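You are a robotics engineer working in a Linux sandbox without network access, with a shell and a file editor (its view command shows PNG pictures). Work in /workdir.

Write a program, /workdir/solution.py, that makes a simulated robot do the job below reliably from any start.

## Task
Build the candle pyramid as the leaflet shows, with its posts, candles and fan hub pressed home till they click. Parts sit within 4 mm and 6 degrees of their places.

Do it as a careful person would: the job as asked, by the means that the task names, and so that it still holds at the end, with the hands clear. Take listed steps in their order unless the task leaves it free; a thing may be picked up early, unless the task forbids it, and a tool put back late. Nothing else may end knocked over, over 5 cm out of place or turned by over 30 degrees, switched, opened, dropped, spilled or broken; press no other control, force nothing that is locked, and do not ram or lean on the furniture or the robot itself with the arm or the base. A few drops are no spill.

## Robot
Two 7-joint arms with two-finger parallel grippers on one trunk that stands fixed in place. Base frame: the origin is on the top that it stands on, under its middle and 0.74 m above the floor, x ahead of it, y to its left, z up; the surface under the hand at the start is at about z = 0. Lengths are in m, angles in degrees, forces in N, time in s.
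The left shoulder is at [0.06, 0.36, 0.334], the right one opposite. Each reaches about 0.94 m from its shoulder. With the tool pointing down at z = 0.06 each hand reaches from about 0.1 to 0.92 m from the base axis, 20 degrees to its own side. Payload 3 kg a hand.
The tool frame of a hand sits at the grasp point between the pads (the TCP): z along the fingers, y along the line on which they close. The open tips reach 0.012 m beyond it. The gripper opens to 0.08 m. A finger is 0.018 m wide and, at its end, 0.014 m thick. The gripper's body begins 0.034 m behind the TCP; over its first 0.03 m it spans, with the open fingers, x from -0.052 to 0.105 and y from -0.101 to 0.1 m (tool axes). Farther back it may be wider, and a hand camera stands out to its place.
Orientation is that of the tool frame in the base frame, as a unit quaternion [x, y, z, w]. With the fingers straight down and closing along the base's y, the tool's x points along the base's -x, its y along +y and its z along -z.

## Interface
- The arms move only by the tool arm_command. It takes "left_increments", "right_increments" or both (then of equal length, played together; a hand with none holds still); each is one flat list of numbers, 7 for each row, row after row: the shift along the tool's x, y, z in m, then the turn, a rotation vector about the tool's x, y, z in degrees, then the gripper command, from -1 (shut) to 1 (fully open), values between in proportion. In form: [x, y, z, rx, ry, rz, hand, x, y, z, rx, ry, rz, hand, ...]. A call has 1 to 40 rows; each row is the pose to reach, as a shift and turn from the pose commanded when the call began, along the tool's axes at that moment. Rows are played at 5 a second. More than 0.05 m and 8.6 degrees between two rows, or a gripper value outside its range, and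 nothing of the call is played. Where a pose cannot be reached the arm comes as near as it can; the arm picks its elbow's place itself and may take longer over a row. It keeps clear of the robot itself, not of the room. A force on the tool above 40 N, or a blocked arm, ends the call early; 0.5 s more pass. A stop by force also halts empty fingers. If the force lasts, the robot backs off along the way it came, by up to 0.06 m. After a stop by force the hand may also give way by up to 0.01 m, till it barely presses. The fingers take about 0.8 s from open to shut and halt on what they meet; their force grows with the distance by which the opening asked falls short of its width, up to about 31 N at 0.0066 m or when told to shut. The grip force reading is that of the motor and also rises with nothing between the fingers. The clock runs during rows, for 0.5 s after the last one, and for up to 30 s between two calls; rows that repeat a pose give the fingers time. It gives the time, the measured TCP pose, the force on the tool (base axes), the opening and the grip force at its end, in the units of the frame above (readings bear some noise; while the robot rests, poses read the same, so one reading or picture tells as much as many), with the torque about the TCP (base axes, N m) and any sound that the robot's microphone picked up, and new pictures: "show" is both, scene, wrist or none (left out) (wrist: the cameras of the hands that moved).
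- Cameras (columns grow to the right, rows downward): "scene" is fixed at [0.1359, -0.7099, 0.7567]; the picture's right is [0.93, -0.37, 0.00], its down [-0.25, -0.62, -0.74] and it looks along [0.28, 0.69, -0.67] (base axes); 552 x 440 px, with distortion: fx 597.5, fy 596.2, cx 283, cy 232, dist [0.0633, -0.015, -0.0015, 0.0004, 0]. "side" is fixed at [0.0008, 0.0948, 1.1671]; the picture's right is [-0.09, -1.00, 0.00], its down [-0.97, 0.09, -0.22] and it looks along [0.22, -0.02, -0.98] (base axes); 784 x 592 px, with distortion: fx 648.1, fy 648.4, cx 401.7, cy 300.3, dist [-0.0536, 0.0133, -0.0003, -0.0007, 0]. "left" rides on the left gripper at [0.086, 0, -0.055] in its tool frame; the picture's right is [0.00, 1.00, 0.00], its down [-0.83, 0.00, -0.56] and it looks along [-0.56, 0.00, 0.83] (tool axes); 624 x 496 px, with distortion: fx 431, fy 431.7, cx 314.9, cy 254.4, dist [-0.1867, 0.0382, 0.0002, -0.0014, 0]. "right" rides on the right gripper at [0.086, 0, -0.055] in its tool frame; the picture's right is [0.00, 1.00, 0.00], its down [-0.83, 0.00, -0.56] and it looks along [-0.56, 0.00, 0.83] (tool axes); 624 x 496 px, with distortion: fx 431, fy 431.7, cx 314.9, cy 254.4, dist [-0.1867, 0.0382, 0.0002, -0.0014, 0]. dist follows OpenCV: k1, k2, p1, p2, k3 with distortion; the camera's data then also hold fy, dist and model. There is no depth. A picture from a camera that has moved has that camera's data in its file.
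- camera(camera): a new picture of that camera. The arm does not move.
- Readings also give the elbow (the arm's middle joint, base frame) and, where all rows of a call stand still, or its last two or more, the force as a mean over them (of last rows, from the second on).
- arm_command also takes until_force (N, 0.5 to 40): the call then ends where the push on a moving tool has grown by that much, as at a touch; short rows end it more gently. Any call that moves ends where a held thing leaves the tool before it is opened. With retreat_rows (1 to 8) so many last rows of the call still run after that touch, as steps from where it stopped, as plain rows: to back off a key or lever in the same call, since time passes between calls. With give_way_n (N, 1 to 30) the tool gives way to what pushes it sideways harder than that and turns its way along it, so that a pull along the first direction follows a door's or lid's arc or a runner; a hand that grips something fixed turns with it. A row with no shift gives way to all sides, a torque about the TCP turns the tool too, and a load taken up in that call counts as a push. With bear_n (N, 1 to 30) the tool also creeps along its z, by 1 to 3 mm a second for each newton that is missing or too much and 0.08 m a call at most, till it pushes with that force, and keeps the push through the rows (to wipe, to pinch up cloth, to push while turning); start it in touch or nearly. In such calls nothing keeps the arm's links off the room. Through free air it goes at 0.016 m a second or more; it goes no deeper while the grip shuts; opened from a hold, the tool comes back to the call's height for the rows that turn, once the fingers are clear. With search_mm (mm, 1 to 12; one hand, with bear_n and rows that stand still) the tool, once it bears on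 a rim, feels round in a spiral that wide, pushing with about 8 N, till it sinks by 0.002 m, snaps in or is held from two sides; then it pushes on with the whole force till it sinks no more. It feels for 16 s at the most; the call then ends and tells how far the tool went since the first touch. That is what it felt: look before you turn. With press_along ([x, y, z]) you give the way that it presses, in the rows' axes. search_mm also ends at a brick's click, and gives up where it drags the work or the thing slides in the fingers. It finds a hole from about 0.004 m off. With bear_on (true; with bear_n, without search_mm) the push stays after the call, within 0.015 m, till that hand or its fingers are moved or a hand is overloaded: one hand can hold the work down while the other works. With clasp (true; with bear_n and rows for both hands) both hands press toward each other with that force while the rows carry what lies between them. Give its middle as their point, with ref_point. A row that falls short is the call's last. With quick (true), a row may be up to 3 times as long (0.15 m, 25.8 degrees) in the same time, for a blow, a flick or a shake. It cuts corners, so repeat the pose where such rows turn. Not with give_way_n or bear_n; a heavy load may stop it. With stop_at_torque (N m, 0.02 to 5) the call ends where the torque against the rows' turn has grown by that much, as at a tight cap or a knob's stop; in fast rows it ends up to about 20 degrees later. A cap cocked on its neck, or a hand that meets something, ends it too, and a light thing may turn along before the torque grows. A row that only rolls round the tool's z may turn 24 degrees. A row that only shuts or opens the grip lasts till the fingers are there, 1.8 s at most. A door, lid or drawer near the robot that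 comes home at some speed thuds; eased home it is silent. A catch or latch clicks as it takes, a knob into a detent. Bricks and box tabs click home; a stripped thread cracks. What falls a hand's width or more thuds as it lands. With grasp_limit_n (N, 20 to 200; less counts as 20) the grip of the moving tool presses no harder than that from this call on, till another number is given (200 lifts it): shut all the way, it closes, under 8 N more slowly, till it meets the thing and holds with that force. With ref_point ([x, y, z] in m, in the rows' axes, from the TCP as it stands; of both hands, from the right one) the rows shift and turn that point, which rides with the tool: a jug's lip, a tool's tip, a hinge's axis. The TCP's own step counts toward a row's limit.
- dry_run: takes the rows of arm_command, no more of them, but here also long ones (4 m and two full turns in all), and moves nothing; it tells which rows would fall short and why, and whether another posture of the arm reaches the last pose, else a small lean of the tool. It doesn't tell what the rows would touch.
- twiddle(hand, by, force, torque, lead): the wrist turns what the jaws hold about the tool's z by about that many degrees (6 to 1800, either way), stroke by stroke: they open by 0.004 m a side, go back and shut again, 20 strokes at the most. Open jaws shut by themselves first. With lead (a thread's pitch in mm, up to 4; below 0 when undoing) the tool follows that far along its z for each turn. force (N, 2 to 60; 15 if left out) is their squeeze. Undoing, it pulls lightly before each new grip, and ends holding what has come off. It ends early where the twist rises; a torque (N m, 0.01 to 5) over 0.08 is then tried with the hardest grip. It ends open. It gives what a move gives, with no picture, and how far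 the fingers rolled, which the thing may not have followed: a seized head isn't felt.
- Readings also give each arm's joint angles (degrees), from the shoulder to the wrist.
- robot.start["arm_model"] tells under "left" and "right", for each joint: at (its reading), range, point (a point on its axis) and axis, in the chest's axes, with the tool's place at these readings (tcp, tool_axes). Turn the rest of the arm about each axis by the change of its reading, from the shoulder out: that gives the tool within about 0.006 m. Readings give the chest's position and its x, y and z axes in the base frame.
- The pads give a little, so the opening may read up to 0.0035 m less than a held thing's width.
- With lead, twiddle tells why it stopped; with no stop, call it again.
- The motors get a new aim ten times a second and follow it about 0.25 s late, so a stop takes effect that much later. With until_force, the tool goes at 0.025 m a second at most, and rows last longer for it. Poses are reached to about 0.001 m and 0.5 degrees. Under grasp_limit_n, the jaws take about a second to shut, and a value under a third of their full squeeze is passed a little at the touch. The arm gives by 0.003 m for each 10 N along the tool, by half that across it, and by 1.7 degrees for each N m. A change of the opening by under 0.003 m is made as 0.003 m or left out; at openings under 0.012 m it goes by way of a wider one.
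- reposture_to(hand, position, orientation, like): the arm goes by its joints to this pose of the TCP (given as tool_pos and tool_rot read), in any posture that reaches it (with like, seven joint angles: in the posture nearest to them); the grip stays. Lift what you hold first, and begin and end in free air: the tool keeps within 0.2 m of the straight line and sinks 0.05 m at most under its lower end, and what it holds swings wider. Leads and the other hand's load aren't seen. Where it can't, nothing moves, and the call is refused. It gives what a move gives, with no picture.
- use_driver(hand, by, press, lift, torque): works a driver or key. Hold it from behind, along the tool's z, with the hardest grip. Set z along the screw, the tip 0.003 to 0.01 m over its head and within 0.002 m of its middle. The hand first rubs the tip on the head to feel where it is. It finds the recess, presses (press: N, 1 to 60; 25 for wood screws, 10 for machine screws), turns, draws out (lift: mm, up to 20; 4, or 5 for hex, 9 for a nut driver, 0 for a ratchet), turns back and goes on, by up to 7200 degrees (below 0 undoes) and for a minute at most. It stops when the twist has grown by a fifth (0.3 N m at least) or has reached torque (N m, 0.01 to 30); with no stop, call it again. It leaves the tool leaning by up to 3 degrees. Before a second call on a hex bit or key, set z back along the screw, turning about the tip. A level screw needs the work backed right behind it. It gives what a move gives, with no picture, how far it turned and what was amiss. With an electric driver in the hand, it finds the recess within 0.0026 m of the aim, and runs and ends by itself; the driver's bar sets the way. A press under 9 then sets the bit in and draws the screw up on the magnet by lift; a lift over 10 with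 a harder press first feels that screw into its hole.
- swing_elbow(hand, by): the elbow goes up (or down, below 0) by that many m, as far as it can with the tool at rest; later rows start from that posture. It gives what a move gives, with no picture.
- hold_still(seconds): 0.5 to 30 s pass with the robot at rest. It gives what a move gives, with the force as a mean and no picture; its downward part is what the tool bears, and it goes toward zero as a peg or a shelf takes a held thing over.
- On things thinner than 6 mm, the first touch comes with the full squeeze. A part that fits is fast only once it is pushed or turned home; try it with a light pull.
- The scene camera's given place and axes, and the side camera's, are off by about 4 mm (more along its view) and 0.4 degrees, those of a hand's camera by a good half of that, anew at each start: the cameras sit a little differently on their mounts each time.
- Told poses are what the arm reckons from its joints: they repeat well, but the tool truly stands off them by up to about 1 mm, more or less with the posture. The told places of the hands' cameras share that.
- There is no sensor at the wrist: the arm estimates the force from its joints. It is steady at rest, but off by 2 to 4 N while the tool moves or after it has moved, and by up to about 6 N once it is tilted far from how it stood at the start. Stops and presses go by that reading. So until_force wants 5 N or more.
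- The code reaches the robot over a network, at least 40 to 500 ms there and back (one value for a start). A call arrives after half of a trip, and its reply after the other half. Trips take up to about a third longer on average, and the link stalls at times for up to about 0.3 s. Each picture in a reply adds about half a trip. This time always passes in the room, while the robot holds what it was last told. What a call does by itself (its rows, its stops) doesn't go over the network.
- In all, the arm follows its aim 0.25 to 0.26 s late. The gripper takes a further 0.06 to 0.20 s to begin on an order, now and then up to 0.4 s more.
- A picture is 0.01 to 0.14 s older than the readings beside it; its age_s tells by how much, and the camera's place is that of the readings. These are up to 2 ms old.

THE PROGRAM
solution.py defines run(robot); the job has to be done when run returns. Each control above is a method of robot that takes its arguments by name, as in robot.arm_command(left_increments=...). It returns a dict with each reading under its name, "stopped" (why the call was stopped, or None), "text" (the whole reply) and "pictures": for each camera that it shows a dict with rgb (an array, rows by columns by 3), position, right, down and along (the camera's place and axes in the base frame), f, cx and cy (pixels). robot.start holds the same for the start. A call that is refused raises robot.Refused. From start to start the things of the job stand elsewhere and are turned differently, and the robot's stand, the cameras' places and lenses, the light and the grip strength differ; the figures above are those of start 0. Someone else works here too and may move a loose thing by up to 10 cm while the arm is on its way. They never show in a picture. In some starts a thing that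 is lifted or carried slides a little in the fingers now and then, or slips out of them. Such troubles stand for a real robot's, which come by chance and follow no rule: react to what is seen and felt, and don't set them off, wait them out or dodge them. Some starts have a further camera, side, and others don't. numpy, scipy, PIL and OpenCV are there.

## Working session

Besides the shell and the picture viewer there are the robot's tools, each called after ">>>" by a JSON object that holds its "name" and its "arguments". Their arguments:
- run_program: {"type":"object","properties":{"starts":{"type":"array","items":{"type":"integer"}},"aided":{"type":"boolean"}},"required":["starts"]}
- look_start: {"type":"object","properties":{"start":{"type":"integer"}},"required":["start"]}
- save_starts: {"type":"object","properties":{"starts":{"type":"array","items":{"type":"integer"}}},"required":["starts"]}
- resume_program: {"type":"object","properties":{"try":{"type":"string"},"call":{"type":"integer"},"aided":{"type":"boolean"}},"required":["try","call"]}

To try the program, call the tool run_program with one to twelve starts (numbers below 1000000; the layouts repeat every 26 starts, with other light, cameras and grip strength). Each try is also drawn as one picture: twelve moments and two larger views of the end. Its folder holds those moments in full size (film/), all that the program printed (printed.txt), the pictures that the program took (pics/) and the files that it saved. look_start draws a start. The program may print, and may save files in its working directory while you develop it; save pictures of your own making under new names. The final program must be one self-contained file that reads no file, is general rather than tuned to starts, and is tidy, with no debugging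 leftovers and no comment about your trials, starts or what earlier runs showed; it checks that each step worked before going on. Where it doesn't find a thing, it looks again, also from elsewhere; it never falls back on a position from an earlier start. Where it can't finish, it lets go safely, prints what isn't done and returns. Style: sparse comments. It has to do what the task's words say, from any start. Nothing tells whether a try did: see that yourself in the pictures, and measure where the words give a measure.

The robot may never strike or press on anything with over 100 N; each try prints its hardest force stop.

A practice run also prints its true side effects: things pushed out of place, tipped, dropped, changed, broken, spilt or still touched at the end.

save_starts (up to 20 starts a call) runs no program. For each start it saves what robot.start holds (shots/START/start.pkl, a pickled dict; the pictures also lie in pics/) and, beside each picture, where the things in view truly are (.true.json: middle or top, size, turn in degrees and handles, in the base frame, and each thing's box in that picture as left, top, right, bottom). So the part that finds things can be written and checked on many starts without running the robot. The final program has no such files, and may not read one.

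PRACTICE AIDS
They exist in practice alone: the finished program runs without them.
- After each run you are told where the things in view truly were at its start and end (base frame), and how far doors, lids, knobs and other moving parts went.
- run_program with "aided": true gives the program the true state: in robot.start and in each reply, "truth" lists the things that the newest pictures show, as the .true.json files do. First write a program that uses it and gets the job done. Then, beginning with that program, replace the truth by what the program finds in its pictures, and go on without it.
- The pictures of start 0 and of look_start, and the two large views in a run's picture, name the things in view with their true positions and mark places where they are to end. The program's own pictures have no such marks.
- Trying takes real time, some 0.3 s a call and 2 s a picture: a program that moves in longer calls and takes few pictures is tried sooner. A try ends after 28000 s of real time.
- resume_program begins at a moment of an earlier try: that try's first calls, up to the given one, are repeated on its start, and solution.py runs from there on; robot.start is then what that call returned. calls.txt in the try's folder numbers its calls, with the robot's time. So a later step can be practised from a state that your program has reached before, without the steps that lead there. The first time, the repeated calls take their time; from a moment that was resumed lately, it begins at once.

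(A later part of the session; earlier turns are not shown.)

```bash
cd /workdir && cat src/j_see.py src/k_work.py
```

```text
# ---------------------------------------------------------------- keeping track of things

def refit(room, thing, shots, spread, starts=None, reaches=(24, 8), least=0.3, alone=False):
    """Fits a thing, with all that is plugged into it, from each of the starts; keeps the best pose if it is good."""
    shape, blockers = room.compound(thing), room.blockers(thing)
    if alone:
        shape, blockers = thing.shape, [(other.shape, other.pose) for other in room.things if other is not thing]
    fits = [fit(shape, start, shots, spread, shift(*start[:3, 3]) if thing.seat else None, reaches, blockers)
            for start in ([thing.pose] if starts is None else starts)]
    best = max(fits, key=lambda found: found.quality + 30 * min(apply(found.pose, shape.corners)[:, 2].min() + 2 * MM, 0))
    if best.quality > least:
        room.move(thing, best.pose)
    return best.quality > least


def views_of(room, point, distance, thing, count=2, **options):
    shots = []
    for arm in sorted(nearest_arms(room, point), key=lambda arm: bool(arm.load)):
        if len(shots) < count:
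            arm.other.park()
        while len(shots) < count and (shot := arm.look_at(point, distance, unlike=shots, thing=thing, **options)):
            shots.append(shot)
    return shots


def inspect(room, thing):
    """Takes a close look at a thing; tells whether it is where it was thought to be."""
    standing = thing.kind in ("post", "candle") and abs(thing.pose[2, 2]) > 0.8
    shots = views_of(room, thing.middle, 0.12 + 1.7 * room.compound(thing).radius, thing,
                     slants=(35, 50) if standing else (0, 20, 35))
    if standing and thing.seat and thing.seat.kind == "rack":
        return refit(room, thing, shots, leeway(1.5, 0.7, 3, 1), leanings(righted(thing.pose, UP * 0.006)), least=0.27)
    starts = [thing.pose @ twin for twin in (np.eye(4), *TWINS.get(thing.kind, ()))]
    return refit(room, thing, shots, leeway(4, 3, 5, 4), starts, least=0.33 if thing.kind == "post" else 0.38)


def check_there(room, thing, shot):
    """Makes sure that a part still is where the hand is about to take it, and measures it once more."""
    if thing.seat and not refit(room, thing.seat, [shot], leeway(2.5, 0.7, 0.15, 1), least=0.25):
        raise thing.seat.missed()
    aloft = any(arm.load for arm in room.arms)
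    spread = leeway(0.7, 0.2, 1, 1) if thing.seat else leeway(1.5, 1.5, 1, 1) if aloft else leeway(2, 0.7, 0.5, 1.5)
    if not refit(room, thing, [shot], spread, least=0.26 if thing.kind == "post" else 0.35):
        raise thing.missed()


def strays(room, kind, shots, spot):
    """Poses in which the pictures show a part that has come to rest on or against other things."""
    shape, known = SHAPES[kind], room.blockers(None)
    fits = [fit(shape, pose, shots, leeway(3, 3, 7, 7), None, (14, 6), known)
            for pose in stray_guesses(shape, shots, known, spot)[:30]]
    fits = sorted((found for found in fits if found.quality > 0.38), key=lambda found: -found.evidence)
    return [(found.pose, None) for found in fits[:1]]


def find_again(room, thing):
    """Looks for a lost thing where it was, then round that spot, then over the whole table."""
    if thing.middle[2] > 0 and inspect(room, thing):
        return note_found(thing)
    spot, shots = thing.middle * (1, 1, 0), []
    table = [np.array([x, y * side, 0]) for targets in SURVEYS for side in (1, -1) for x, y in targets]
    for target in [spot, *sorted(table, key=lambda point: norm(point - spot))]:
        views = views_of(room, target, 0.42, thing, 2 if shots else 4)
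        shots = shots[-4:] + views
        known, room.things = room.things, [other for other in room.things if not other.rides_on(thing)]
        found = list(sightings(room, thing.kind, shots, Chart(shots, room.blockers(None), 4 * MM)))[:2] if views else []
        found += strays(room, thing.kind, views, target) if thing.kind in PARTS and len(views) > 1 else []
        room.things = known
        for pose, thing.seat in found:
            room.move(thing, pose)
            if inspect(room, thing):
                return note_found(thing)
    thing.searches += 1
    raise Setback(f"the {thing.kind} is nowhere to be seen")


def note_found(thing):
    thing.lost, thing.searches, thing.done = False, 0, thing.done and seated(thing)
    if not seated(thing, 0.008, 22):
        thing.seat = None


def seated(thing, distance=0.003, tilt=6):
    """Whether a part stands in one of its seat's holes."""
    if not thing.seat:
        return False
    slots = PARTS[thing.kind].slots if thing.seat.kind == PARTS[thing.kind].seat else STORES[thing.kind][1]
    local = inv(thing.seat.pose) @ thing.pose
    return tilt_of(local) < tilt and min(apart(local, slot)[0] for slot in slots) < distance


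def check_hold(arm, shot):
    """Measures how the load sits in the fingers."""
    thing, before = arm.load, arm.hold
    pads, blockers = shot.tool @ shift(z=3 * MM), arm.room.blockers(thing)
    spread = np.r_[0.8 * MM, 0.5 * MM, 2 * MM, np.radians([1.5, 4, 1])]

    def fit_from(pose, looser=1):
        return fit(thing.shape, pose, [shot], spread * (looser, 1, 1, 1, 1, 1), pads, (24, 8), blockers)

    best = fit_from(shot.tool @ arm.anchor)
    slid = [fit_from(pads @ shift(z=slide) @ turn("y", pitch) @ inv(pads) @ shot.tool @ before, 2.5)
            for slide in (-0.005, 0, 0.005, 0.01) for pitch in (-22, -11, 0, 11, 22)]
    slid = fit_from(max(slid, key=lambda found: found.evidence).pose, 2.5)
    if slid.quality > 1.12 * best.quality and slid.evidence > best.evidence + 7:
        best, arm.anchor = slid, inv(shot.tool) @ slid.pose
    arm.hold_seen = best.quality > 0.28
    if arm.hold_seen:
        arm.hold, thing.pose = inv(shot.tool) @ best.pose, best.pose


def has_slid(arm, hold):
    return np.greater(apart(inv(hold), inv(arm.hold)), (0.004, 5)).any()


def extent_in(shot, room, thing):
    """How much of a thing's outline a picture can show."""
    others = [(other.shape, other.pose) for other in room.things if other is not thing]
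    return outline(thing.shape, thing.pose, shot, others)[3].sum()


def glance(arm, thing):
    shot = arm.look_at(thing.middle, 0.14 + 1.7 * thing.shape.radius, thing=thing)
    return [shot] if shot else []


def levelled(pose, height):
    return shift(z=height - pose[2, 3]) @ righted(pose)


def check_seat(room, seat, shots):
    """Measures where a seat stands; for the hub, which spins freely, also how it is turned."""
    stand = next(thing for thing in room.things if thing.seat is None and seat.rides_on(thing))
    if seat.kind == "hub":
        spun = [levelled(seat.pose, HUB_HEIGHT) @ turn("z", yaw) for yaw in range(0, 360, 12)]
        found = any(refit(room, seat, shots, leeway(1.5, 0.7, 0.3, 4), starts, least=0.27) for starts in (spun[:1], spun))
        refit(room, seat, shots, leeway(1.5, 0.7, 0.3, 3), [levelled(seat.pose, HUB_HEIGHT)], (8,), 0.35, alone=True)
    else:
        found = refit(room, stand, shots, leeway(2.5, 0.7, 0.1, 1.5), [levelled(stand.pose, 0)])
    if not found:
        raise stand.missed()


def check_fitted(room, thing, shots):
    """Makes sure that a part is seen standing in its place."""
    check_seat(room, thing.seat, shots)
    nominal = thing.pose
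    if not refit(room, thing, shots, leeway(0.5, 1, 1, 2), least=0.25) or not seated(thing):
        raise thing.missed("is not in its place")
    if thing.kind == "turntable":  # it leans in its bearing until the bridge sets it upright
        thing.pose = nominal


def review(room):
    """Looks at the finished fan, whose vanes only rest in their holes."""
    hub = room.the("hub")
    shots = views_of(room, hub.middle, 0.3, hub)
    for vane in room.all("vane"):
        check_fitted(room, vane, shots)


# ---------------------------------------------------------------- taking and fitting parts

def seize(arm, thing, grasp):
    """Closes the fingers on a part from just in front of it, gently at first."""
    tool, approach = thing.pose @ grasp.offered, arm.aim
    arm.glide(tool @ shift(z=-0.035), tool, speed=0.025, until_force=10)
    if apart(arm.measured, tool)[0] > 0.003:
        arm.glide(approach)
        raise thing.missed("was not reached, as the hand met something")
    arm.grip(grasp.width - MM)
    if not (MM if grasp.rough else grasp.width - 0.004) < arm.grip(0) < grasp.width + 0.004:
        arm.grip(grasp.opening)
        arm.glide(approach)
        raise thing.missed("was missed by the fingers")
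    arm.load, arm.hold, arm.anchor, thing.lost = thing, inv(grasp.shut), inv(grasp.shut), False


def take(thing, choice):
    arm, grasp = choice.arm, choice.grasp
    thing.tried.append(thing.pose @ grasp.offered)
    if not arm.other.load:
        arm.other.park()
    arm.grip(grasp.opening)
    arm.travel(thing.pose @ grasp.offered @ shift(z=-APPROACH), choice.joints)
    check_there(arm.room, thing, arm.snap())
    seize(arm, thing, grasp)
    arm.errand, arm.failures, top = choice, 0, arm.aim[2, 3] + LIFT
    if thing.seat:
        (wobble_out if thing.kind == "vane" else draw_out)(arm, thing)
    if arm.other.load:
        let_go(arm.other, APPROACH, 0)
    else:
        arm.rise_to(top)
    check_hold(arm, arm.snap())


def hand_over(giver):
    """Holds the load out and has the other hand take it by the pad by which it is fitted."""
    thing, hold = giver.load, giver.hold
    giver.failures += 1
    giver.other.park()
    options = (choice for choice in takeovers(giver.other, thing, giver.errand.places)
               if hands_clear(giver.hold, giver.width, choice.grasp))
    for choice in itertools.islice(options, 6):
        if meeting := plan_meeting(giver, choice.grasp):
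            pose, joints, choice.joints = meeting
            giver.travel(pose, joints)
            check_hold(giver, giver.snap())
            if has_slid(giver, hold):
                raise Setback(f"the {thing.kind} slid in the fingers")
            return take(thing, choice)
    raise Setback(f"the other hand can't take the {thing.kind} over")


def draw_out(arm, thing):
    """Draws a part straight out of its hole."""
    upright = righted(thing.pose) @ inv(arm.hold)
    thing.seat = None
    arm.glide(upright, shift(z=(PARTS[thing.kind].depth + 3) * MM) @ upright, speed=0.01)


def wobble_out(arm, vane):
    """Eases a vane out of its square hole, in which it wedges readily, and sees that the holder stays behind."""
    seat, stand, start = vane.seat, vane.seat.pose, arm.measured
    vane.seat = None
    for wobble in (3, 4, 5):
        check_hold(arm, arm.snap())
        peg = righted(vane.pose) @ shift(z=-0.005)
        way = [turn("XY", (wobble * np.cos(k), wobble * np.sin(k) - 1)) @ shift(z=0.0003 * k) for k in range(36)]
        arm.glide(*[peg @ step @ shift(z=0.005) @ inv(arm.hold) for step in (*way, shift(z=0.02))], speed=0.03)
        carried = arm.measured @ inv(start) @ stand
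        refit(arm.room, seat, [arm.snap()], leeway(2, 3, 3, 1.5), [stand, shift(z=0.01) @ stand, carried], least=0.25)
        if seat.pose[2, 3] < stand[2, 3] + 0.007:
            return
        arm.glide(start, speed=0.012, until_force=9)
        arm.room.move(seat, stand)
    let_go(arm)
    vane.seat = seat
    raise Setback(f"the vane sticks in the {seat.kind}")


def over(arm, place, height):
    """The tool pose that has the load so high over its place."""
    return shift(z=height) @ place.pose @ inv(arm.hold)


def offset_from(arm, place):
    return (arm.measured @ arm.hold - place.pose)[:3, 3]


def sight(arm, place, planned_hold):
    """Measures the load and its seat in one picture; tells whether that shows the seat well."""
    shot = arm.snap()
    check_hold(arm, shot)
    if has_slid(arm, planned_hold) or place.seat and not arm.hold_seen:
        raise Setback(f"the {arm.load.kind} slid in the fingers")
    extent = extent_in(shot, arm.room, place.seat) if place.seat else 0
    if extent > 18:
        check_seat(arm.room, place.seat, [shot])
    return extent > 18


def likeliest_hole(touches):
    """How far a hole is off where it is seen, judged by the spots at which a part came to rest on its bevelled rim."""
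    spots = np.array(list(itertools.product(np.arange(-4.5, 4.6, 0.25), repeat=2)))
    odds = (1 + dot(spots, spots) / 4) ** -2
    if touches:
        touches = np.array(touches) / MM
        gaps = norm(spots[:, None] - touches[:, :2])
        rim = touches[:, 2] - np.minimum(gaps, 2)
        odds *= ((1 - np.exp(-gaps ** 4)) / (0.7 + (rim - rim.mean(1, keepdims=True)) ** 2)).prod(1)
    return spots[odds.argmax()] * MM


def insert(arm, place, planned_hold):
    """Lowers the load into its hole, feeling for that where it isn't quite as seen."""
    kind, touches = arm.load.kind, []
    home = 0.006 if PARTS[kind].clicks else 0.0025
    for attempt in range(11):
        if not arm.glide(over(arm, place, place.depth + 0.007), speed=0.025, until_force=12):
            raise Setback(f"the {kind} met something on its way down")
        sight(arm, place, planned_hold)
        arm.clicked, aside = False, shift(*likeliest_hole(touches))
        way = [aside @ over(arm, place, height) for height in np.linspace(place.depth + 0.005, -0.001, 4)]
        arm.glide(*way, speed=0.01, until_force=9 if attempt else 7)
        offset = offset_from(arm, place)
        if home < offset[2] < 0.008:
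            arm.glide(way[-1], speed=0.006, until_force=12)
        if offset_from(arm, place)[2] < home + 0.002:
            return
        touches += [offset] * int(offset[2] < place.depth + 0.004)
        arm.rise_to(way[0][2, 3], speed=0.03)
    raise Setback(f"the {kind} did not go in")


def press_home(arm):
    for force in (18, 26, 34):
        if not arm.clicked and arm.glide(shift(z=-0.005 - 0.0005 * force) @ arm.aim, speed=0.008, until_force=force):
            arm.rise_to(arm.measured[2, 3])
    return arm.clicked


def let_go(arm, back=0.025, up=0.045):
    thing, arm.load = arm.load, None
    arm.grip(arm.width + (0.004 if thing.kind == "vane" and thing.done else 0.008))
    clear = arm.aim @ shift(z=-back)
    arm.glide(clear, shift(z=up) @ clear, speed=0.05)


def put(arm, choice):
    thing, hold, place, room = arm.load, arm.hold, choice.place, arm.room
    thing.tried.append(over(arm, place, 0))
    arm.failures += 1
    arm.other.park()
    arm.travel(over(arm, place, place.hover), choice.joints)
    if not sight(arm, place, hold) and place.seat:
        check_seat(room, place.seat, glance(arm, place.seat))
        arm.travel(over(arm, place, place.hover), choice.joints)
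    top = arm.aim[2, 3]
    try:
        arm.glide(over(arm, place, place.hover))
        if place.seat:
            insert(arm, place, hold)
        else:
            arm.glide(over(arm, place, -0.002), speed=0.02, until_force=8)
    except Setback:
        arm.rise_to(top)
        raise
    thing.done = place.final_for(thing) and (not PARTS[thing.kind].clicks or press_home(arm))
    let_go(arm)
    if place.seat:
        thing.pose, thing.seat, shot = place.pose, place.seat, arm.snap()
        check_fitted(room, thing, [shot] + (glance(arm, place.seat) if extent_in(shot, room, place.seat) < 18 else []))


def deliver(arm):
    """Takes the load where it was meant to go; failing that, to another of its places or to a spare one."""
    thing, errand, planner = arm.load, arm.errand, Planner(arm, arm.load)
    if arm.failures >= 4 or errand.grasp.rough:
        return lay_down(arm)
    if not errand.place:
        return hand_over(arm)
    others = final_places(arm.room, thing.kind) if errand.place.final_for(thing) else []
    goals = [errand.places, others, spare_places(arm.room, thing)][min(arm.failures, 2):]
    choice = min((planner.to_put(arm.hold, places, 2.5 * MM) for places in goals),
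                 key=lambda option: max(option.cost, errand.cost + 1.5))
    return put(arm, choice) if choice.arm and arm.hold_seen else lay_down(arm)


def lay_down(arm):
    """Lowers the load onto a free spot of the table just as it is held."""
    thing, pose = arm.load, arm.aim @ arm.hold
    places = table_places(arm.room, thing, pose)
    if arm.failures > 5 and arm.failures % 2 == 0:
        places = [Place(None, shift(z=-apply(pose, thing.shape.corners)[:, 2].min()) @ pose)]
    for height in (0, 0.005, 0.015, 0.03):
        choice = Planner(arm, thing).to_put(arm.hold, [Place(None, shift(z=height) @ place.slot) for place in places])
        if choice.arm:
            put(arm, choice)
            raise thing.missed("was laid down, since it could not be fitted as it was held")
    arm.failures += 1
    raise Setback(f"there is no room to lay the {thing.kind} down")


def fetch(room, thing, places):
    if thing.seat is None and not inspect(room, thing):
        raise thing.missed()
    choice = plan_fetch(room, thing, places)
    if not choice.arm:
        thing.tried.append(np.eye(4))
        raise Setback(f"no grasp takes the {thing.kind} to its place")
    take(thing, choice)


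# ---------------------------------------------------------------- the job

PATIENCE = 40  # steps in a row without a part fitted, after which the job is given up


def still_to_do(room):
    counts = {kind: WANTED[kind] - sum(thing.done and not thing.lost for thing in room.all(kind)) for kind in PARTS}
    return [kind for kind, count in counts.items() for _ in range(count)]


def advance(room, kind):
    laden = [arm for arm in room.arms if arm.load]
    lost = [thing for thing in room.things if thing.lost and (thing.kind == kind or thing.kind not in PARTS)
            and not any(arm.load is thing for arm in laden)]
    if lost:
        find_again(room, lost[0])
    elif laden:
        deliver(laden[0])
    elif kind == "turntable" and (thing := hemmed_in(room)):
        fetch(room, thing, [])
    else:
        fetch(room, *next_pair(room, kind))
    if not still_to_do(room):
        review(room)


def build(room):
    steps, fewest = 0, np.inf
    while (todo := still_to_do(room)) and steps < PATIENCE and all(thing.searches < 3 for thing in room.things):
        steps, fewest = (steps + 1) * (len(todo) >= fewest), min(fewest, len(todo))
        attempt(advance, room, todo[0])


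def attempt(step, *arguments):
    try:
        step(*arguments)
    except Setback as setback:
        print(f"Setback: {setback}.")
        return False
    return True


def run(robot):
    room = Room(robot)
    if attempt(survey, room):
        build(room)
    for arm in room.arms * 4:
        attempt(lay_down if arm.load else Arm.park, arm)
    todo = still_to_do(room)
    print(f"Not fitted: {', '.join(todo)}." if todo else "The pyramid is built.")
```

```bash
cd /workdir && cat dev/t_self.py | head -50; cat dev/lg.sh; cat dev/st.py; grep -n "Setback" runs/028_start202/printed.txt | head -30; ls runs/028_start202
```

```text
from t_all import *
import re
def pose_of(p,a): return shift(*np.array(p)*MM)@turn('ZYX',a)
room=first_state('028_start202'); rows=[]
for f in sorted(sum((glob.glob(f'/workdir/runs/{r}_*/log.txt') for r in sys.argv[1:]),[])):
    L=open(f).read().splitlines()
    for i,l in enumerate(L):
        if 'TAKE' not in l: continue
        kind,hand=l.split('TAKE ')[1].split()[:2]
        g=[np.array(x.split(),float) for x in re.findall(r'\[([^\]]*)\]',l)]
        ct=res=q=None; ev=''
        for m in L[i+1:i+25]:
            if 'snap ' in m and ' q [' in m and not ct: q=np.array(re.findall(r'\[([^\]]*)\]',m)[-1].split(),float)
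            if '_there '+kind in m: ct=m
            if ' ! ' in m and ct: ev+='F'
            if 'hold '+kind in m or 'SETBACK' in m: res=m; break
        if not ct or not res or 'REJ' in ct: continue
        p=[np.array(x.split(),float) for x in re.findall(r'\[([^\]]*)\]',ct)][-2:]
        tool=pose_of(*p)@pose_of(*g[:2]); arm=room.arms[hand=='right']; c=arm.chain
        qq=c.nearest(tool,np.radians(q))
        if qq is None: continue
        B=arm.body(qq); best=(9,)
        for a in room.arms:
            I=a.body(qq if a is arm else PARKED)
            for j in np.flatnonzero(c.links<=2):
                d=norm(B[:,:3]-I[j,:3])-B[:,3]-I[j,3]; d[c.links<5]=9; k=d.argmin()
                best=min(best,(d[k],'own' if a is arm else 'oth',int(j),int(c.links[k]),int(k),tuple(((B[k,:3]-a.chain.points[1]*(1,1,0))*1000).round().tolist())))
        if best[0]<0.06 or 'not reached' in res: rows.append((round(best[0]*1000),best[1:],f.split('/')[-2],l.split()[0],kind,ev,'NOT' if 'not reached' in res else 'ok',np.degrees(qq).round().astype(int).tolist()))
for r in sorted(rows): print(*r)
#!/bin/bash
# lg.sh RUN [from_t] [to_t]
d=$(ls -d /workdir/runs/*_start$1 /workdir/runs/$1 2>/dev/null | tail -1)
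awk -v a=${2:-0} -v b=${3:-99999} '$1>=a && $1<=b' $d/log.txt | sed -E 's/ +/ /g; s/\[ /[/g; s/ \]/]/g; s/arm_command stopped in //; s/\((left|right) hand\): the force on the tool changed by as.* heard/FORCE/; s/-?0\.( |\])/0\1/g' | cut -c1-170
import sys; sys.path.insert(0,'/workdir/dev')
from viz import *
class Fake:
    def __init__(s,st): s.start=pickle.load(open(f'/workdir/shots/{st%26}/start.pkl','rb'))
def state(run,call):
    S=ld(run,'states'); c=max(k for k in S if k<=call); st=S[c]
    room=Room(Fake(int(run.split('start')[1]))); room.floor=0; room.reply=dict(st['reply'])
    if os.path.exists(f'/workdir/runs/{run}/fence.pkl'): room.fence,room.bare=ld(run,'fence')
    room.things=[Thing(k,p,None,d,l,0,tr) for k,p,s,d,l,tr in st['things']]
    for t,row in zip(room.things,st['things']): t.seat=None if row[2] is None else room.things[row[2]]
    for a,(off,tab,aim,op,load,hold) in zip(room.arms,st['arms']):
        a.lens.offset,a.lens.table,a.aim,a.opening,a.hold=off,tab,aim,op,hold; a.load=None if load is None else room.things[load]
    return room
def setq(arm,q):
    arm.room.reply[arm.hand+'_joint angles']=np.degrees(q); p=arm.chain.tool(q); arm.aim=p
    arm.room.reply[arm.hand+'_tool_pos']=p[:3,3]; arm.room.reply[arm.hand+'_tool_rot']=Rotation.from_matrix(p[:3,:3]).as_quat()
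1:Setback: the vane was not reached, as the hand met something.
2:Setback: the vane was not reached, as the hand met something.
3:Setback: the vane was not reached, as the hand met something.
4:Setback: the vane was not reached, as the hand met something.
5:Setback: the vane was not reached, as the hand met something.
6:Setback: the vane was not reached, as the hand met something.
7:Setback: the vane was not reached, as the hand met something.
8:Setback: the vane did not go in.
9:Setback: the vane did not go in.
calls.txt
fence.pkl
film
film.png
fits.pkl
log.txt
pics
printed.txt
room.pkl
s000.pkl
s001.pkl
s002.pkl
s003.pkl
s004.pkl
s005.pkl
s006.pkl
s007.pkl
s008.pkl
s009.pkl
s010.pkl
s011.pkl
s012.pkl
s013.pkl
s014.pkl
s015.pkl
s016.pkl
s017.pkl
s018.pkl
s019.pkl
s020.pkl
s021.pkl
s022.pkl
s023.pkl
s024.pkl
s025.pkl
s026.pkl
s027.pkl
s028.pkl
s029.pkl
s030.pkl
s031.pkl
s032.pkl
s033.pkl
s034.pkl
s035.pkl
s036.pkl
s037.pkl
s038.pkl
s039.pkl
s040.pkl
s041.pkl
s042.pkl
s043.pkl
s044.pkl
s045.pkl
s046.pkl
s047.pkl
s048.pkl
s049.pkl
s050.pkl
s051.pkl
s052.pkl
s053.pkl
s054.pkl
s055.pkl
s056.pkl
s057.pkl
s058.pkl
s059.pkl
s060.pkl
s061.pkl
s062.pkl
s063.pkl
s064.pkl
s065.pkl
s066.pkl
s067.pkl
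s068.pkl
s069.pkl
s070.pkl
s071.pkl
s072.pkl
s073.pkl
s074.pkl
s075.pkl
s076.pkl
s077.pkl
s078.pkl
s079.pkl
s080.pkl
s081.pkl
s082.pkl
s083.pkl
s084.pkl
s085.pkl
s086.pkl
s087.pkl
s088.pkl
s089.pkl
s090.pkl
s091.pkl
s092.pkl
s093.pkl
s094.pkl
s095.pkl
s096.pkl
s097.pkl
s098.pkl
s099.pkl
s100.pkl
s101.pkl
s102.pkl
s103.pkl
s104.pkl
s105.pkl
s106.pkl
s107.pkl
s108.pkl
s109.pkl
s110.pkl
s111.pkl
s112.pkl
s113.pkl
s114.pkl
s115.pkl
s116.pkl
s117.pkl
s118.pkl
s119.pkl
s120.pkl
s121.pkl
s122.pkl
s123.pkl
s124.pkl
s125.pkl
s126.pkl
s127.pkl
s128.pkl
s129.pkl
s130.pkl
s131.pkl
s132.pkl
s133.pkl
s134.pkl
s135.pkl
s136.pkl
s137.pkl
s138.pkl
s139.pkl
s140.pkl
s141.pkl
s142.pkl
s143.pkl
s144.pkl
s145.pkl
s146.pkl
s147.pkl
s148.pkl
s149.pkl
s150.pkl
s151.pkl
s152.pkl
s153.pkl
s154.pkl
s155.pkl
s156.pkl
s157.pkl
s158.pkl
s159.pkl
s160.pkl
s161.pkl
s162.pkl
s163.pkl
s164.pkl
s165.pkl
s166.pkl
s167.pkl
s168.pkl
s169.pkl
s170.pkl
s171.pkl
s172.pkl
s173.pkl
s174.pkl
s175.pkl
s176.pkl
s177.pkl
s178.pkl
s179.pkl
s180.pkl
s181.pkl
s182.pkl
s183.pkl
s184.pkl
s185.pkl
solution.py
states.pkl
```

```bash
cd /workdir && cat dev/hooks.py; cat dev/lint.py
```

```text
# ---- development hooks
import pickle, time, sys, traceback
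np.set_printoptions(precision=1, suppress=True, linewidth=200)
_LOG = open('log.txt', 'w'); _ROOM = [None]; _N = [0]; _FITS = []
def tw(p): t = to_twist(p); return np.r_[t[:3] * 1000, np.degrees(t[3:])]
def ps(p): return f"{p[:3,3]*1000} {Rotation.from_matrix(p[:3,:3]).as_euler('ZYX',degrees=True)}"
def log(*a):
    print('%6.1f c%d' % (_ROOM[0].reply['t'] if _ROOM[0] else 0, _CALLS[0]), *a, file=_LOG, flush=True)
_CALLS = [0]; _SEEN = set()
class _Spy:
    def __init__(s, r): s._r = r; s.start = r.start; s.Refused = r.Refused
    def __getattr__(s, n):
        f = getattr(s._r, n)
        def g(**k):
            try: out = f(**k)
            except s.Refused as e:
                _CALLS[0] += 1; log('REFUSED', n, str(e)[:150], np.array(k.get('like', []))); raise
            _CALLS[0] += 1
            if out.get('stopped') or out.get('heard'):
                h = k.get('hand') or ('left' if 'left_increments' in k else 'right')
                log('   !', n, str(out.get('stopped'))[:70], 'heard', out.get('heard'), 'F', out.get(h + '_force'), 'z', out.get(h + '_tool_pos', [0] * 3)[2])
            for w in ('leant', 'hardest'):
                if w in out.get('text', '') and out['text'][out['text'].index(w):][:90] not in _SEEN: _SEEN.add(out['text'][out['text'].index(w):][:90]); log('   TEXT', out['text'][max(0, out['text'].index(w) - 40):][:160].replace('\n', ' '))
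            s.last = out
            return out
        return g
_room_init = Room.__init__
def _ri(self, robot):
    _room_init(self, _Spy(robot)); _ROOM[0] = self
Room.__init__ = _ri
def _pic(shot):
    return dict(hand=shot.hand, rgb=shot.rgb, position=shot.told[:3, 3], right=shot.told[:3, 0], down=shot.told[:3, 1], along=shot.told[:3, 2], f=shot.focal[0], fy=shot.focal[1], cx=shot.centre[0], cy=shot.centre[1], dist=shot.dist, balls=shot.balls, width=shot.width, offset=shot.lens.offset, table=shot.lens.table, truth=shot.truth, joints=shot.joints)
_snap = Arm.snap
def _sn(self):
    shot = _snap(self); shot.n = _N[0]; _N[0] += 1; shot.hand = self.hand; shot.joints = self.joints; shot.width = float(self.reading('gripper_width')); shot.truth = self.room.robot.last.get('truth')
    d = _pic(shot); d['rgb'] = cv2.imencode('.png', shot.rgb, [cv2.IMWRITE_PNG_COMPRESSION, 1])[1]
    pickle.dump(d, open('s%03d.pkl' % shot.n, 'wb'))
    log('snap', shot.n, self.hand[0], 'res', tw(inv(self.aim) @ shot.tool), 'q', np.degrees(self.joints).round().astype(int))
    return shot
Arm.snap = _sn
_fit = fit; _PEND = []
def _name(sh): return next((k for k, v in SHAPES.items() if v is sh), None) or getattr(sh, 'parts', None)
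def fit(shape, pose, shots, spread, frame=None, reaches=(24, 8), blockers=()):
    r = _fit(shape, pose, shots, spread, frame, reaches, blockers)
    _PEND.append((shape, pose, shots, spread, frame, reaches, blockers, r)); del _PEND[:-80]
    return r
_NAMES = {'pyramid base': 'base', 'tree turntable': 'turntable', 'three-armed bridge': 'bridge', 'fan hub': 'hub', 'turned post': 'post', 'candle': 'candle', 'fan vane': 'vane'}
def _record(who, thing, before, extra=''):
    if not _PEND: return
    shape, pose, shots, spread, frame, reaches, blockers, r = next((p for p in _PEND if p[-1].pose is thing.pose), None) or max(_PEND, key=lambda p: p[-1].quality)
    _FITS.append(dict(shape=_name(shape), pose=pose, shots=[s.n for s in shots], spread=spread, frame=frame, reaches=reaches, blockers=[(_name(a), b) for a, b in blockers], out=r.pose, q=r.quality, who=who, kind=thing.kind, before=before, all=[(p[-1].quality, p[-1].pose) for p in _PEND]))
    pickle.dump(_FITS, open('fits.pkl', 'wb'))
    log('  f%d' % (len(_FITS) - 1), who, thing.kind, [s.n for s in shots], 'q%.2f' % r.quality, '' if r.pose is thing.pose else 'REJECTED', 'd', tw(inv(before) @ r.pose), '->', extra or ps(r.pose))
_refit = refit
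def refit(room, thing, *a, **k):
    _PEND.clear(); before = thing.pose; r = _refit(room, thing, *a, **k); _record(sys._getframe(1).f_code.co_name, thing, before); return r
_check_hold = check_hold
def check_hold(arm, shot):
    _PEND.clear(); thing = arm.load; before = thing.pose; r = _check_hold(arm, shot)
    pad = apply(arm.hold, np.array(PARTS[thing.kind].pad.point) * MM) * 1000; z = -arm.hold[:3, 2]
    _record('hold', thing, before, 'pad %s pitch %.1f roll %.1f w %.1f' % (pad, np.degrees(np.arctan2(z[0], z[2])), np.degrees(np.arcsin(z[1])), shot.width * 1000)); return r
def _trace(name, tell):
    f = globals()[name]
    def g(*a, **k):
        log(name, tell(*a, **k)); return f(*a, **k)
    globals()[name] = g
_trace('take', lambda thing, c: 'TAKE %s %s cost %.1f grasp %s open %.0f to %s' % (thing.kind, c.arm.hand, c.cost, ps(c.grasp.offered), c.grasp.opening * 1000, c.place and c.place.seat and c.place.seat.kind))
_trace('put', lambda arm, c: 'PUT %s cost %.1f %s' % (arm.load.kind, c.cost, ps(c.place.pose)))
_ho = offset_from; _LAST = [None]
def offset_from(arm, place):
    if _LAST[0] != _CALLS[0]: log('     off', tw(inv(place.pose) @ arm.measured @ arm.hold), 'F', arm.reading('force'), 'w %.1f' % (arm.reading('gripper_width') * 1000))
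    _LAST[0] = _CALLS[0]; return _ho(arm, place)
def _si(self, *a):
    Exception.__init__(self, *a); log('SETBACK', *a)
Setback.__init__ = _si
_run = run
def run(robot):
    t = time.process_time()
    try: _run(robot)
    finally: log('END cpu %.0f' % (time.process_time() - t), _mem(), [t.kind[0] for t in _ROOM[0].things if t.done])
_join = Shape.join
def _jo(self, other, pose):
    self.parts = getattr(self, 'parts', []) + [(next(k for k, v in SHAPES.items() if v is other), pose)]
    return _join(self, other, pose)
Shape.join = _jo
_cal = calibrate
def calibrate(lens, *a):
    r = _cal(lens, *a); log('calibrate q%.2f' % r.quality, np.round(np.array(r.per_shot) * 100), ps(r.pose), 'lens', np.round(tw(lens.offset), 2).tolist()); return r
_survey = survey
def survey(room):
    _survey(room)
    log('MEM', _mem()); log('survey missing', missing(room), [t.kind for t in room.things if t.lost])
    pickle.dump((room.fence, room.bare), open('fence.pkl', 'wb'))
    pickle.dump([(t.kind, t.pose, t.seat and t.seat.kind) for t in room.things], open('room.pkl', 'wb'))
_adv = advance
def advance(room, kind):
    st = dict(things=[(t.kind, t.pose, room.things.index(t.seat) if t.seat else None, t.done, t.lost, list(t.tried)) for t in room.things],
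              arms=[(a.lens.offset, a.lens.table, a.aim, a.opening, room.things.index(a.load) if a.load else None, a.hold) for a in room.arms], reply={k: v for k, v in room.reply.items() if k != 'pictures'})
    _STATES[_CALLS[0]] = st; pickle.dump(_STATES, open('states.pkl', 'wb'))
    if _CALLS[0] > 1300 or time.time() - _T0 > 3900: globals()['PATIENCE'] = 0; log('CAP')
    return _adv(room, kind)
_STATES = {}; _T0 = time.time()
_trace('find_again', lambda room, t: 'FIND %s %s' % (t.kind, ps(t.pose)))
def _mem():
    import resource
import ast,sys,builtins,symtable
f=sys.argv[1] if len(sys.argv)>1 else '/workdir/solution.py'; src=open(f).read(); top=symtable.symtable(src,f,'exec')
G={s.get_name() for s in top.get_symbols() if s.is_assigned() or s.is_imported() or s.is_namespace()}|set(dir(builtins)); used=set()
def walk(t):
    for s in t.get_symbols():
        if s.is_referenced() and (s.is_global() or t is top):
            used.add(s.get_name())
            if s.get_name() not in G: print('undefined',s.get_name(),'in',t.get_name())
    for c in t.get_children(): walk(c)
walk(top)
print('unused',sorted(G-used-set(dir(builtins))), 'long', [i+1 for i,l in enumerate(src.split('# ---- development')[0].splitlines()) if len(l)>125])
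```

```bash
cd /workdir/dev && timeout 500 python t_self.py 028 027 2>&1 | cut -c1-220; grep -E "TAKE vane|SETBACK|END" ../runs/028_start202/log.txt | sed -E 's/ +/ /g' | cut -c1-170; df -h /workdir | tail -1; du -sh ../runs
```

```text
14 ('oth', 8, 5, 24, (141.0, -108.0, 260.0)) 027_start169 529.6 candle  ok [44, 63, 38, 82, -14, 30, -56]
25 ('oth', 1, 7, 30, (110.0, 112.0, 85.0)) 028_start206 1154.5 vane  ok [47, 53, 26, 102, -52, 13, -190]
26 ('oth', 4, 7, 30, (143.0, 20.0, 110.0)) 028_start206 1373.8 vane  ok [46, 54, 31, 93, -26, 44, -135]
26 ('own', 4, 7, 28, (141.0, -32.0, 100.0)) 028_start183 1187.9 vane  ok [-5, 26, -6, 157, -145, -17, -193]
28 ('oth', 1, 7, 28, (87.0, 123.0, 111.0)) 027_start177 1427.4 vane  ok [46, 48, 30, 114, 5, 6, -34]
28 ('oth', 4, 7, 30, (144.0, -17.0, 112.0)) 028_start183 1123.4 vane F NOT [43, 60, 38, 89, -33, 43, -110]
28 ('oth', 4, 7, 30, (145.0, -17.0, 112.0)) 028_start183 1051.7 vane F NOT [43, 60, 39, 89, -33, 43, -110]
28 ('oth', 5, 7, 28, (142.0, 31.0, 118.0)) 027_start177 1336.6 vane  NOT [46, 54, 30, 93, 5, 48, 24]
30 ('own', 4, 7, 29, (140.0, -48.0, 103.0)) 028_start202 1133.9 vane  NOT [-42, 20, 1, 165, -147, -5, -59]
30 ('own', 4, 7, 29, (140.0, -48.0, 103.0)) 028_start202 1286.7 vane  NOT [-41, 20, 0, 166, -146, -5, -60]
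30 ('own', 5, 7, 31, (127.0, -21.0, 130.0)) 028_start202 1384.1 vane  ok [-73, 22, 42, 167, -25, 46, 29]
31 ('oth', 8, 5, 24, (190.0, -95.0, 361.0)) 027_start169 241.7 post  ok [46, 53, 32, 74, -12, 58, -85]
32 ('own', 5, 7, 31, (111.0, -68.0, 125.0)) 028_start201 1256.7 vane  ok [-14, 19, -10, 165, 5, 46, -11]
33 ('oth', 1, 7, 28, (26.0, 165.0, 103.0)) 028_start202 835.0 vane  ok [44, 41, 30, 122, -56, 19, 32]
33 ('oth', 1, 7, 29, (122.0, 105.0, 91.0)) 027_start177 2102.1 vane  NOT [48, 49, 30, 109, -22, 22, -49]
34 ('oth', 0, 7, 29, (6.0, -169.0, 103.0)) 027_start166 1244.8 vane  ok [47, 44, 36, 124, -54, 18, 33]
34 ('oth', 8, 6, 26, (147.0, -157.0, 326.0)) 028_start201 364.6 post  ok [41, 26, 35, 120, -22, 41, -31]
35 ('oth', 4, 7, 28, (153.0, 9.0, 106.0)) 028_start206 1283.1 vane  NOT [48, 53, 30, 94, -30, 42, 65]
37 ('oth', 8, 5, 24, (145.0, -149.0, 266.0)) 027_start169 473.1 candle  ok [40, 55, 37, 96, -5, 23, -63]
37 ('own', 4, 7, 29, (155.0, -18.0, 98.0)) 028_start202 1185.4 vane  NOT [13, 26, 5, 162, 141, -14, 68]
38 ('own', 0, 7, 30, (122.0, -100.0, 108.0)) 028_start202 1088.2 vane  NOT [-30, 26, 30, 162, 136, -15, 72]
38 ('own', 0, 7, 30, (123.0, -100.0, 107.0)) 028_start202 1040.3 vane  NOT [-30, 26, 31, 162, 136, -16, 72]
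38 ('own', 0, 7, 30, (123.0, -100.0, 108.0)) 028_start202 1236.5 vane  NOT [10, 26, -35, 162, -137, -16, -39]
38 ('own', 4, 7, 29, (156.0, -18.0, 98.0)) 028_start202 1335.2 vane  NOT [11, 26, 7, 161, 140, -14, 69]
39 ('oth', 4, 7, 28, (153.0, 37.0, 94.0)) 027_start169 974.1 vane  ok [53, 59, 24, 82, -37, 33, -10]
42 ('oth', 8, 6, 25, (159.0, -150.0, 294.0)) 027_start166 640.9 candle  ok [43, 36, 31, 116, -31, 36, -55]
42 ('own', 4, 7, 30, (159.0, 27.0, 103.0)) 027_start177 1141.9 vane  ok [-36, 23, 19, 157, -140, -4, 37]
43 ('oth', 8, 7, 29, (144.0, -156.0, 263.0)) 027_start177 141.9 turntable  ok [44, 19, 32, 124, 6, 32, -63]
44 ('oth', 8, 5, 24, (126.0, -173.0, 269.0)) 028_start199 710.7 candle  ok [41, 50, 35, 99, -24, 32, -45]
44 ('oth', 8, 7, 29, (94.0, -183.0, 262.0)) 028_start196 243.3 turntable  ok [29, 17, 50, 133, -22, 22, 1]
44 ('oth', 8, 7, 29, (106.0, -179.0, 262.0)) 028_start196 153.7 turntable F ok [30, 18, 49, 131, -5, 26, -42]
45 ('oth', 5, 7, 28, (139.0, 83.0, 116.0)) 028_start196 1115.9 vane  ok [44, 54, 31, 94, -19, 40, -15]
46 ('oth', 8, 5, 24, (130.0, -188.0, 352.0)) 027_start166 367.8 post  ok [37, 39, 39, 102, -31, 51, -90]
46 ('own', 1, 7, 28, (131.0, 103.0, 107.0)) 027_start166 211.2 vane  ok [49, 20, 4, 156, 134, -9, -20]
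46 ('own', 4, 7, 30, (162.0, 16.0, 111.0)) 027_start177 1195.6 vane  ok [0, 25, -13, 154, -131, -18, 24]
46 ('own', 10, 5, 21, (198.0, -1.0, 309.0)) 028_start201 1024.2 vane  ok [-46, 11, 24, 171, -23, 16, 66]
47 ('oth', 8, 5, 24, (133.0, -184.0, 369.0)) 028_start201 414.0 post  ok [38, 33, 35, 113, 20, 37, -99]
47 ('oth', 10, 6, 25, (85.0, 177.0, 253.0)) 028_start201 774.5 hub  ok [46, 38, 31, 123, -41, 30, -6]
47 ('own', 5, 7, 28, (165.0, 16.0, 123.0)) 028_start202 895.9 vane  ok [-3, 16, 26, 159, 127, -11, -23]
49 ('oth', 5, 7, 30, (118.0, -120.0, 140.0)) 027_start166 586.9 candle  ok [39, 49, 37, 109, -8, 12, -51]
50 ('oth', 8, 5, 24, (132.0, -179.0, 272.0)) 027_start169 405.6 candle  ok [44, 46, 30, 102, -16, 30, -50]
51 ('oth', 1, 7, 30, (101.0, 143.0, 116.0)) 028_start199 1065.4 vane  ok [40, 48, 35, 104, -26, 51, -187]
52 ('oth', 8, 5, 24, (193.0, -136.0, 363.0)) 027_start169 174.2 post  ok [42, 44, 30, 89, -7, 52, -89]
52 ('oth', 8, 5, 24, (194.0, -132.0, 368.0)) 027_start166 417.8 post  ok [44, 42, 27, 94, 17, 46, -97]
53 ('oth', 8, 5, 24, (125.0, -198.0, 350.0)) 028_start199 258.6 post  ok [41, 34, 33, 106, -24, 47, -73]
53 ('oth', 8, 6, 27, (156.0, -174.0, 333.0)) 028_start183 142.5 turntable  ok [45, 17, 30, 123, -12, 43, -54]
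54 ('oth', 1, 7, 28, (43.0, 183.0, 108.0)) 027_start166 760.1 hub  ok [49, 41, 26, 122, -28, 11, -21]
54 ('oth', 8, 5, 24, (211.0, -112.0, 330.0)) 028_start206 338.3 post  ok [50, 50, 20, 78, -12, 41, -23]
54 ('own', 0, 7, 30, (95.0, -151.0, 117.0)) 028_start194 1391.7 vane  ok [-3, 23, 45, 161, 139, -6, 14]
57 ('oth', 1, 7, 29, (114.0, 145.0, 108.0)) 027_start166 717.0 hub F NOT [45, 42, 31, 119, -16, 21, -63]
57 ('oth', 8, 5, 24, (166.0, -144.0, 245.0)) 027_start161 861.0 vane  ok [46, 56, 29, 86, -31, 57, -173]
57 ('oth', 8, 5, 24, (171.0, -140.0, 249.0)) 028_start188 803.1 vane  ok [50, 53, 23, 86, -25, 44, -18]
57 ('oth', 8, 5, 24, (189.0, -153.0, 351.0)) 027_start177 198.0 post  ok [46, 41, 23, 91, -19, 52, -74]
58 ('oth', 8, 5, 24, (97.0, -204.0, 274.0)) 028_start199 636.5 candle  ok [48, 39, 26, 113, -6, 23, -56]
58 ('own', 5, 7, 30, (171.0, -44.0, 122.0)) 028_start202 964.0 vane  ok [7, 18, -30, 158, -127, -13, 8]
59 ('oth', 8, 5, 24, (163.0, -142.0, 237.0)) 028_start206 541.6 candle  ok [49, 55, 25, 83, -38, 33, 29]
60 ('oth', 8, 5, 24, (155.0, -178.0, 279.0)) 028_start196 605.3 candle  ok [47, 44, 24, 98, -25, 43, 16]
60 ('own', 8, 7, 31, (114.0, -111.0, 292.0)) 028_start206 153.8 turntable  ok [24, -21, 16, 165, 8, 81, -1]
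147 ('own', 12, 5, 19, (292.0, -98.0, 409.0)) 027_start177 1725.9 vane F NOT [3, 22, 8, 146, -18, 16, 11]
 705.3 c290 take TAKE vane right cost 0.4 grasp [ 7.2 -2.1 16.7] [ 0. 0. -162.5] open 28 to hub
 770.4 c313 take TAKE vane right cost 0.5 grasp [ 7.2 -2.1 16.7] [ 0. 0. -162.6] open 27 to hub
 835.0 c340 take TAKE vane left cost 2.8 grasp [ 7.2 -3.5 16.1] [ 0. 0. -150.4] open 30 to hub
 895.9 c364 take TAKE vane right cost 3.8 grasp [ 7.2 -0. 17. ] [ -0. 0. 180.] open 24 to hub
 964.0 c392 take TAKE vane right cost 3.8 grasp [ 7.2 -0. 17. ] [ -0. 0. 180.] open 24 to hub
1040.3 c427 take TAKE vane right cost 8.8 grasp [ 6.8 -0.7 17.1] [ 26.9 -8.2 -164.3] open 39 to hub
1071.2 c434 SETBACK the vane was not reached, as the hand met something
1088.2 c443 take TAKE vane right cost 9.5 grasp [ 6.8 -0.7 17.1] [ 26.9 -8.1 -164.4] open 39 to hub
1118.0 c450 SETBACK the vane was not reached, as the hand met something
1133.9 c459 take TAKE vane right cost 11.4 grasp [ 6.4 -1.6 17.1] [ 38.1 -19.3 -157.1] open 47 to hub
1168.9 c472 SETBACK the vane was not reached, as the hand met something
1185.4 c481 take TAKE vane right cost 11.4 grasp [ 5.8 1.6 16.9] [ 42. -15. 180.] open 41 to hub
1218.7 c488 SETBACK the vane was not reached, as the hand met something
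1236.5 c498 take TAKE vane right cost 11.6 grasp [ 6.8 -0.7 17.1] [ 26.9 -8.1 -164.5] open 39 to hub
1268.9 c505 SETBACK the vane was not reached, as the hand met something
1286.7 c515 take TAKE vane right cost 12.1 grasp [ 6.4 -1.6 17.2] [ 38.1 -19.1 -157.4] open 47 to hub
1318.1 c527 SETBACK the vane was not reached, as the hand met something
1335.2 c537 take TAKE vane right cost 12.6 grasp [ 5.8 1.6 16.9] [ 42. -15. 180.] open 41 to hub
1366.0 c544 SETBACK the vane was not reached, as the hand met something
1384.1 c554 take TAKE vane right cost 13.0 grasp [ 8.1 0.1 17. ] [-144.9 -20.7 163.5] open 39 to hub
1494.8 c612 SETBACK the vane did not go in
1569.5 c660 SETBACK the vane did not go in
1602.9 c675 take TAKE vane left cost 2.8 grasp [ 6.4 -2.1 16.6] [ -4.6 -14.3 -162.1] open 27 to hub
1658.2 c699 END cpu 570 ('peak 435 MB', ['3017088'], '16:32') ['t', 'b', 'h', 'c', 'c', 'c', 'p', 'p', 'p', 'v', 'v', 'v', 'v', 'v', 'v']
/dev/vda        252G  9.2G   72G  12% /
7.6G	../runs
```

```bash
cd /workdir && for r in runs/028_*; do echo == $r; grep -nE "limit|over 40|above|40 N" $r/log.txt | sed -E 's/ +/ /g' | cut -c1-220; done; grep -h " ! " runs/028_*/log.txt | sed -E 's/ +/ /g' | cut -d'!' -f2 | sed -E 's/[0-9.-]+/N/g' | cut -c1-90 | sort | uniq -c | sort -rn | head -20
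```

```text
== runs/028_start183
183: 640.9 c244 ! arm_command stopped in row 1 (left hand): the force on the tool passed its limit a heard None F [-0.8, 1.9, -0.3] z 0.0708
184: 640.9 c244 TEXT , [0.0, 0.0, 1.0]] stops so far: 1, the hardest at 40 N stopped in row 1 (left hand): the force on the tool passed its limit at 40 N (the readings are from afte
185: 641.6 c245 TEXT , [0.0, 0.0, 1.0]] stops so far: 1, the hardest at 40 N
206: 693.1 c269 TEXT 1.0]] heard: snap stops so far: 1, the hardest at 40 N stopped in row 7 (left hand): the force on the tool changed by as much as was asked; the commanded pose 
327:1088.3 c416 TEXT , [0.0, 0.0, 1.0]] stops so far: 1, the hardest at 40 N stopped in row 14 (left hand): the force on the tool changed by as much as was asked; the commanded pose
366:1247.9 c483 TEXT , [0.0, 0.0, 1.0]] stops so far: 1, the hardest at 40 N stopped in row 10 (right hand): the force on the tool changed by as much as was asked; the commanded pos
== runs/028_start188
== runs/028_start194
== runs/028_start196
== runs/028_start199
229: 821.6 c311 ! arm_command stopped in row 13 (right hand): the force on the tool passed its limit heard None F [-2.4, -0.4, 1.2] z 0.0319
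230: 821.6 c311 TEXT , [0.0, 0.0, 1.0]] stops so far: 1, the hardest at 40 N stopped in row 13 (right hand): the force on the tool passed its limit at 40 N (the readings are from af
231: 825.8 c312 TEXT , [0.0, 0.0, 1.0]] stops so far: 1, the hardest at 40 N
243: 853.2 c323 TEXT 1.0]] heard: snap stops so far: 1, the hardest at 40 N stopped in row 8 (right hand): the force on the tool changed by as much as was asked; the commanded pose
328:1102.8 c422 TEXT , [0.0, 0.0, 1.0]] stops so far: 1, the hardest at 40 N stopped in row 11 (left hand): the force on the tool changed by as much as was asked; the commanded pose
369:1226.8 c475 TEXT , [0.0, 0.0, 1.0]] stops so far: 1, the hardest at 40 N stopped in row 11 (right hand): the force on the tool changed by as much as was asked; the commanded pos
== runs/028_start201
== runs/028_start202
== runs/028_start204
== runs/028_start206
196: 746.6 c258 ! arm_command stopped in row 1 (right hand): the force on the tool passed its limit heard None F [-1.6, -0.5, 0.4] z 0.0305
197: 746.6 c258 TEXT , [0.0, 0.0, 1.0]] stops so far: 1, the hardest at 40 N stopped in row 1 (right hand): the force on the tool passed its limit at 40 N (the readings are from aft
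198: 747.9 c259 TEXT , [0.0, 0.0, 1.0]] stops so far: 1, the hardest at 40 N
210: 773.3 c269 TEXT 1.0]] heard: snap stops so far: 1, the hardest at 40 N stopped in row 8 (right hand): the force on the tool changed by as much as was asked; the commanded pose
284: 985.6 c346 TEXT , [0.0, 0.0, 1.0]] stops so far: 1, the hardest at 40 N stopped in row 10 (left hand): the force on the tool changed by as much as was asked; the commanded pose
382:1446.5 c504 TEXT , [0.0, 0.0, 1.0]] stops so far: 1, the hardest at 40 N stopped in row 11 (left hand): the force on the tool changed by as much as was asked; the commanded pose
     89  arm_command stopped in row N (right hand): the force on the tool changed by as muc heard 
     36  arm_command stopped in row N (right hand): the force on the tool changed by as mu heard N
     27  arm_command stopped in row N (left hand): the force on the tool changed by as much heard 
     26  arm_command stopped in row N (left hand): the force on the tool changed by as muc heard N
      2  reposture_to stopped (left hand): the held thing left the tool; the commanded pose heard 
      2  arm_command stopped in row N (right hand): the force on the tool passed its limit heard N
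      1  arm_command stopped in row N (right hand): the held thing left the tool; the comma heard 
      1  arm_command stopped in row N (left hand): the held thing left the tool; the comman heard 
      1  arm_command stopped in row N (left hand): the force on the tool passed its limit a heard 
      1  arm_command None heard snap F [N, N, N] z N
```

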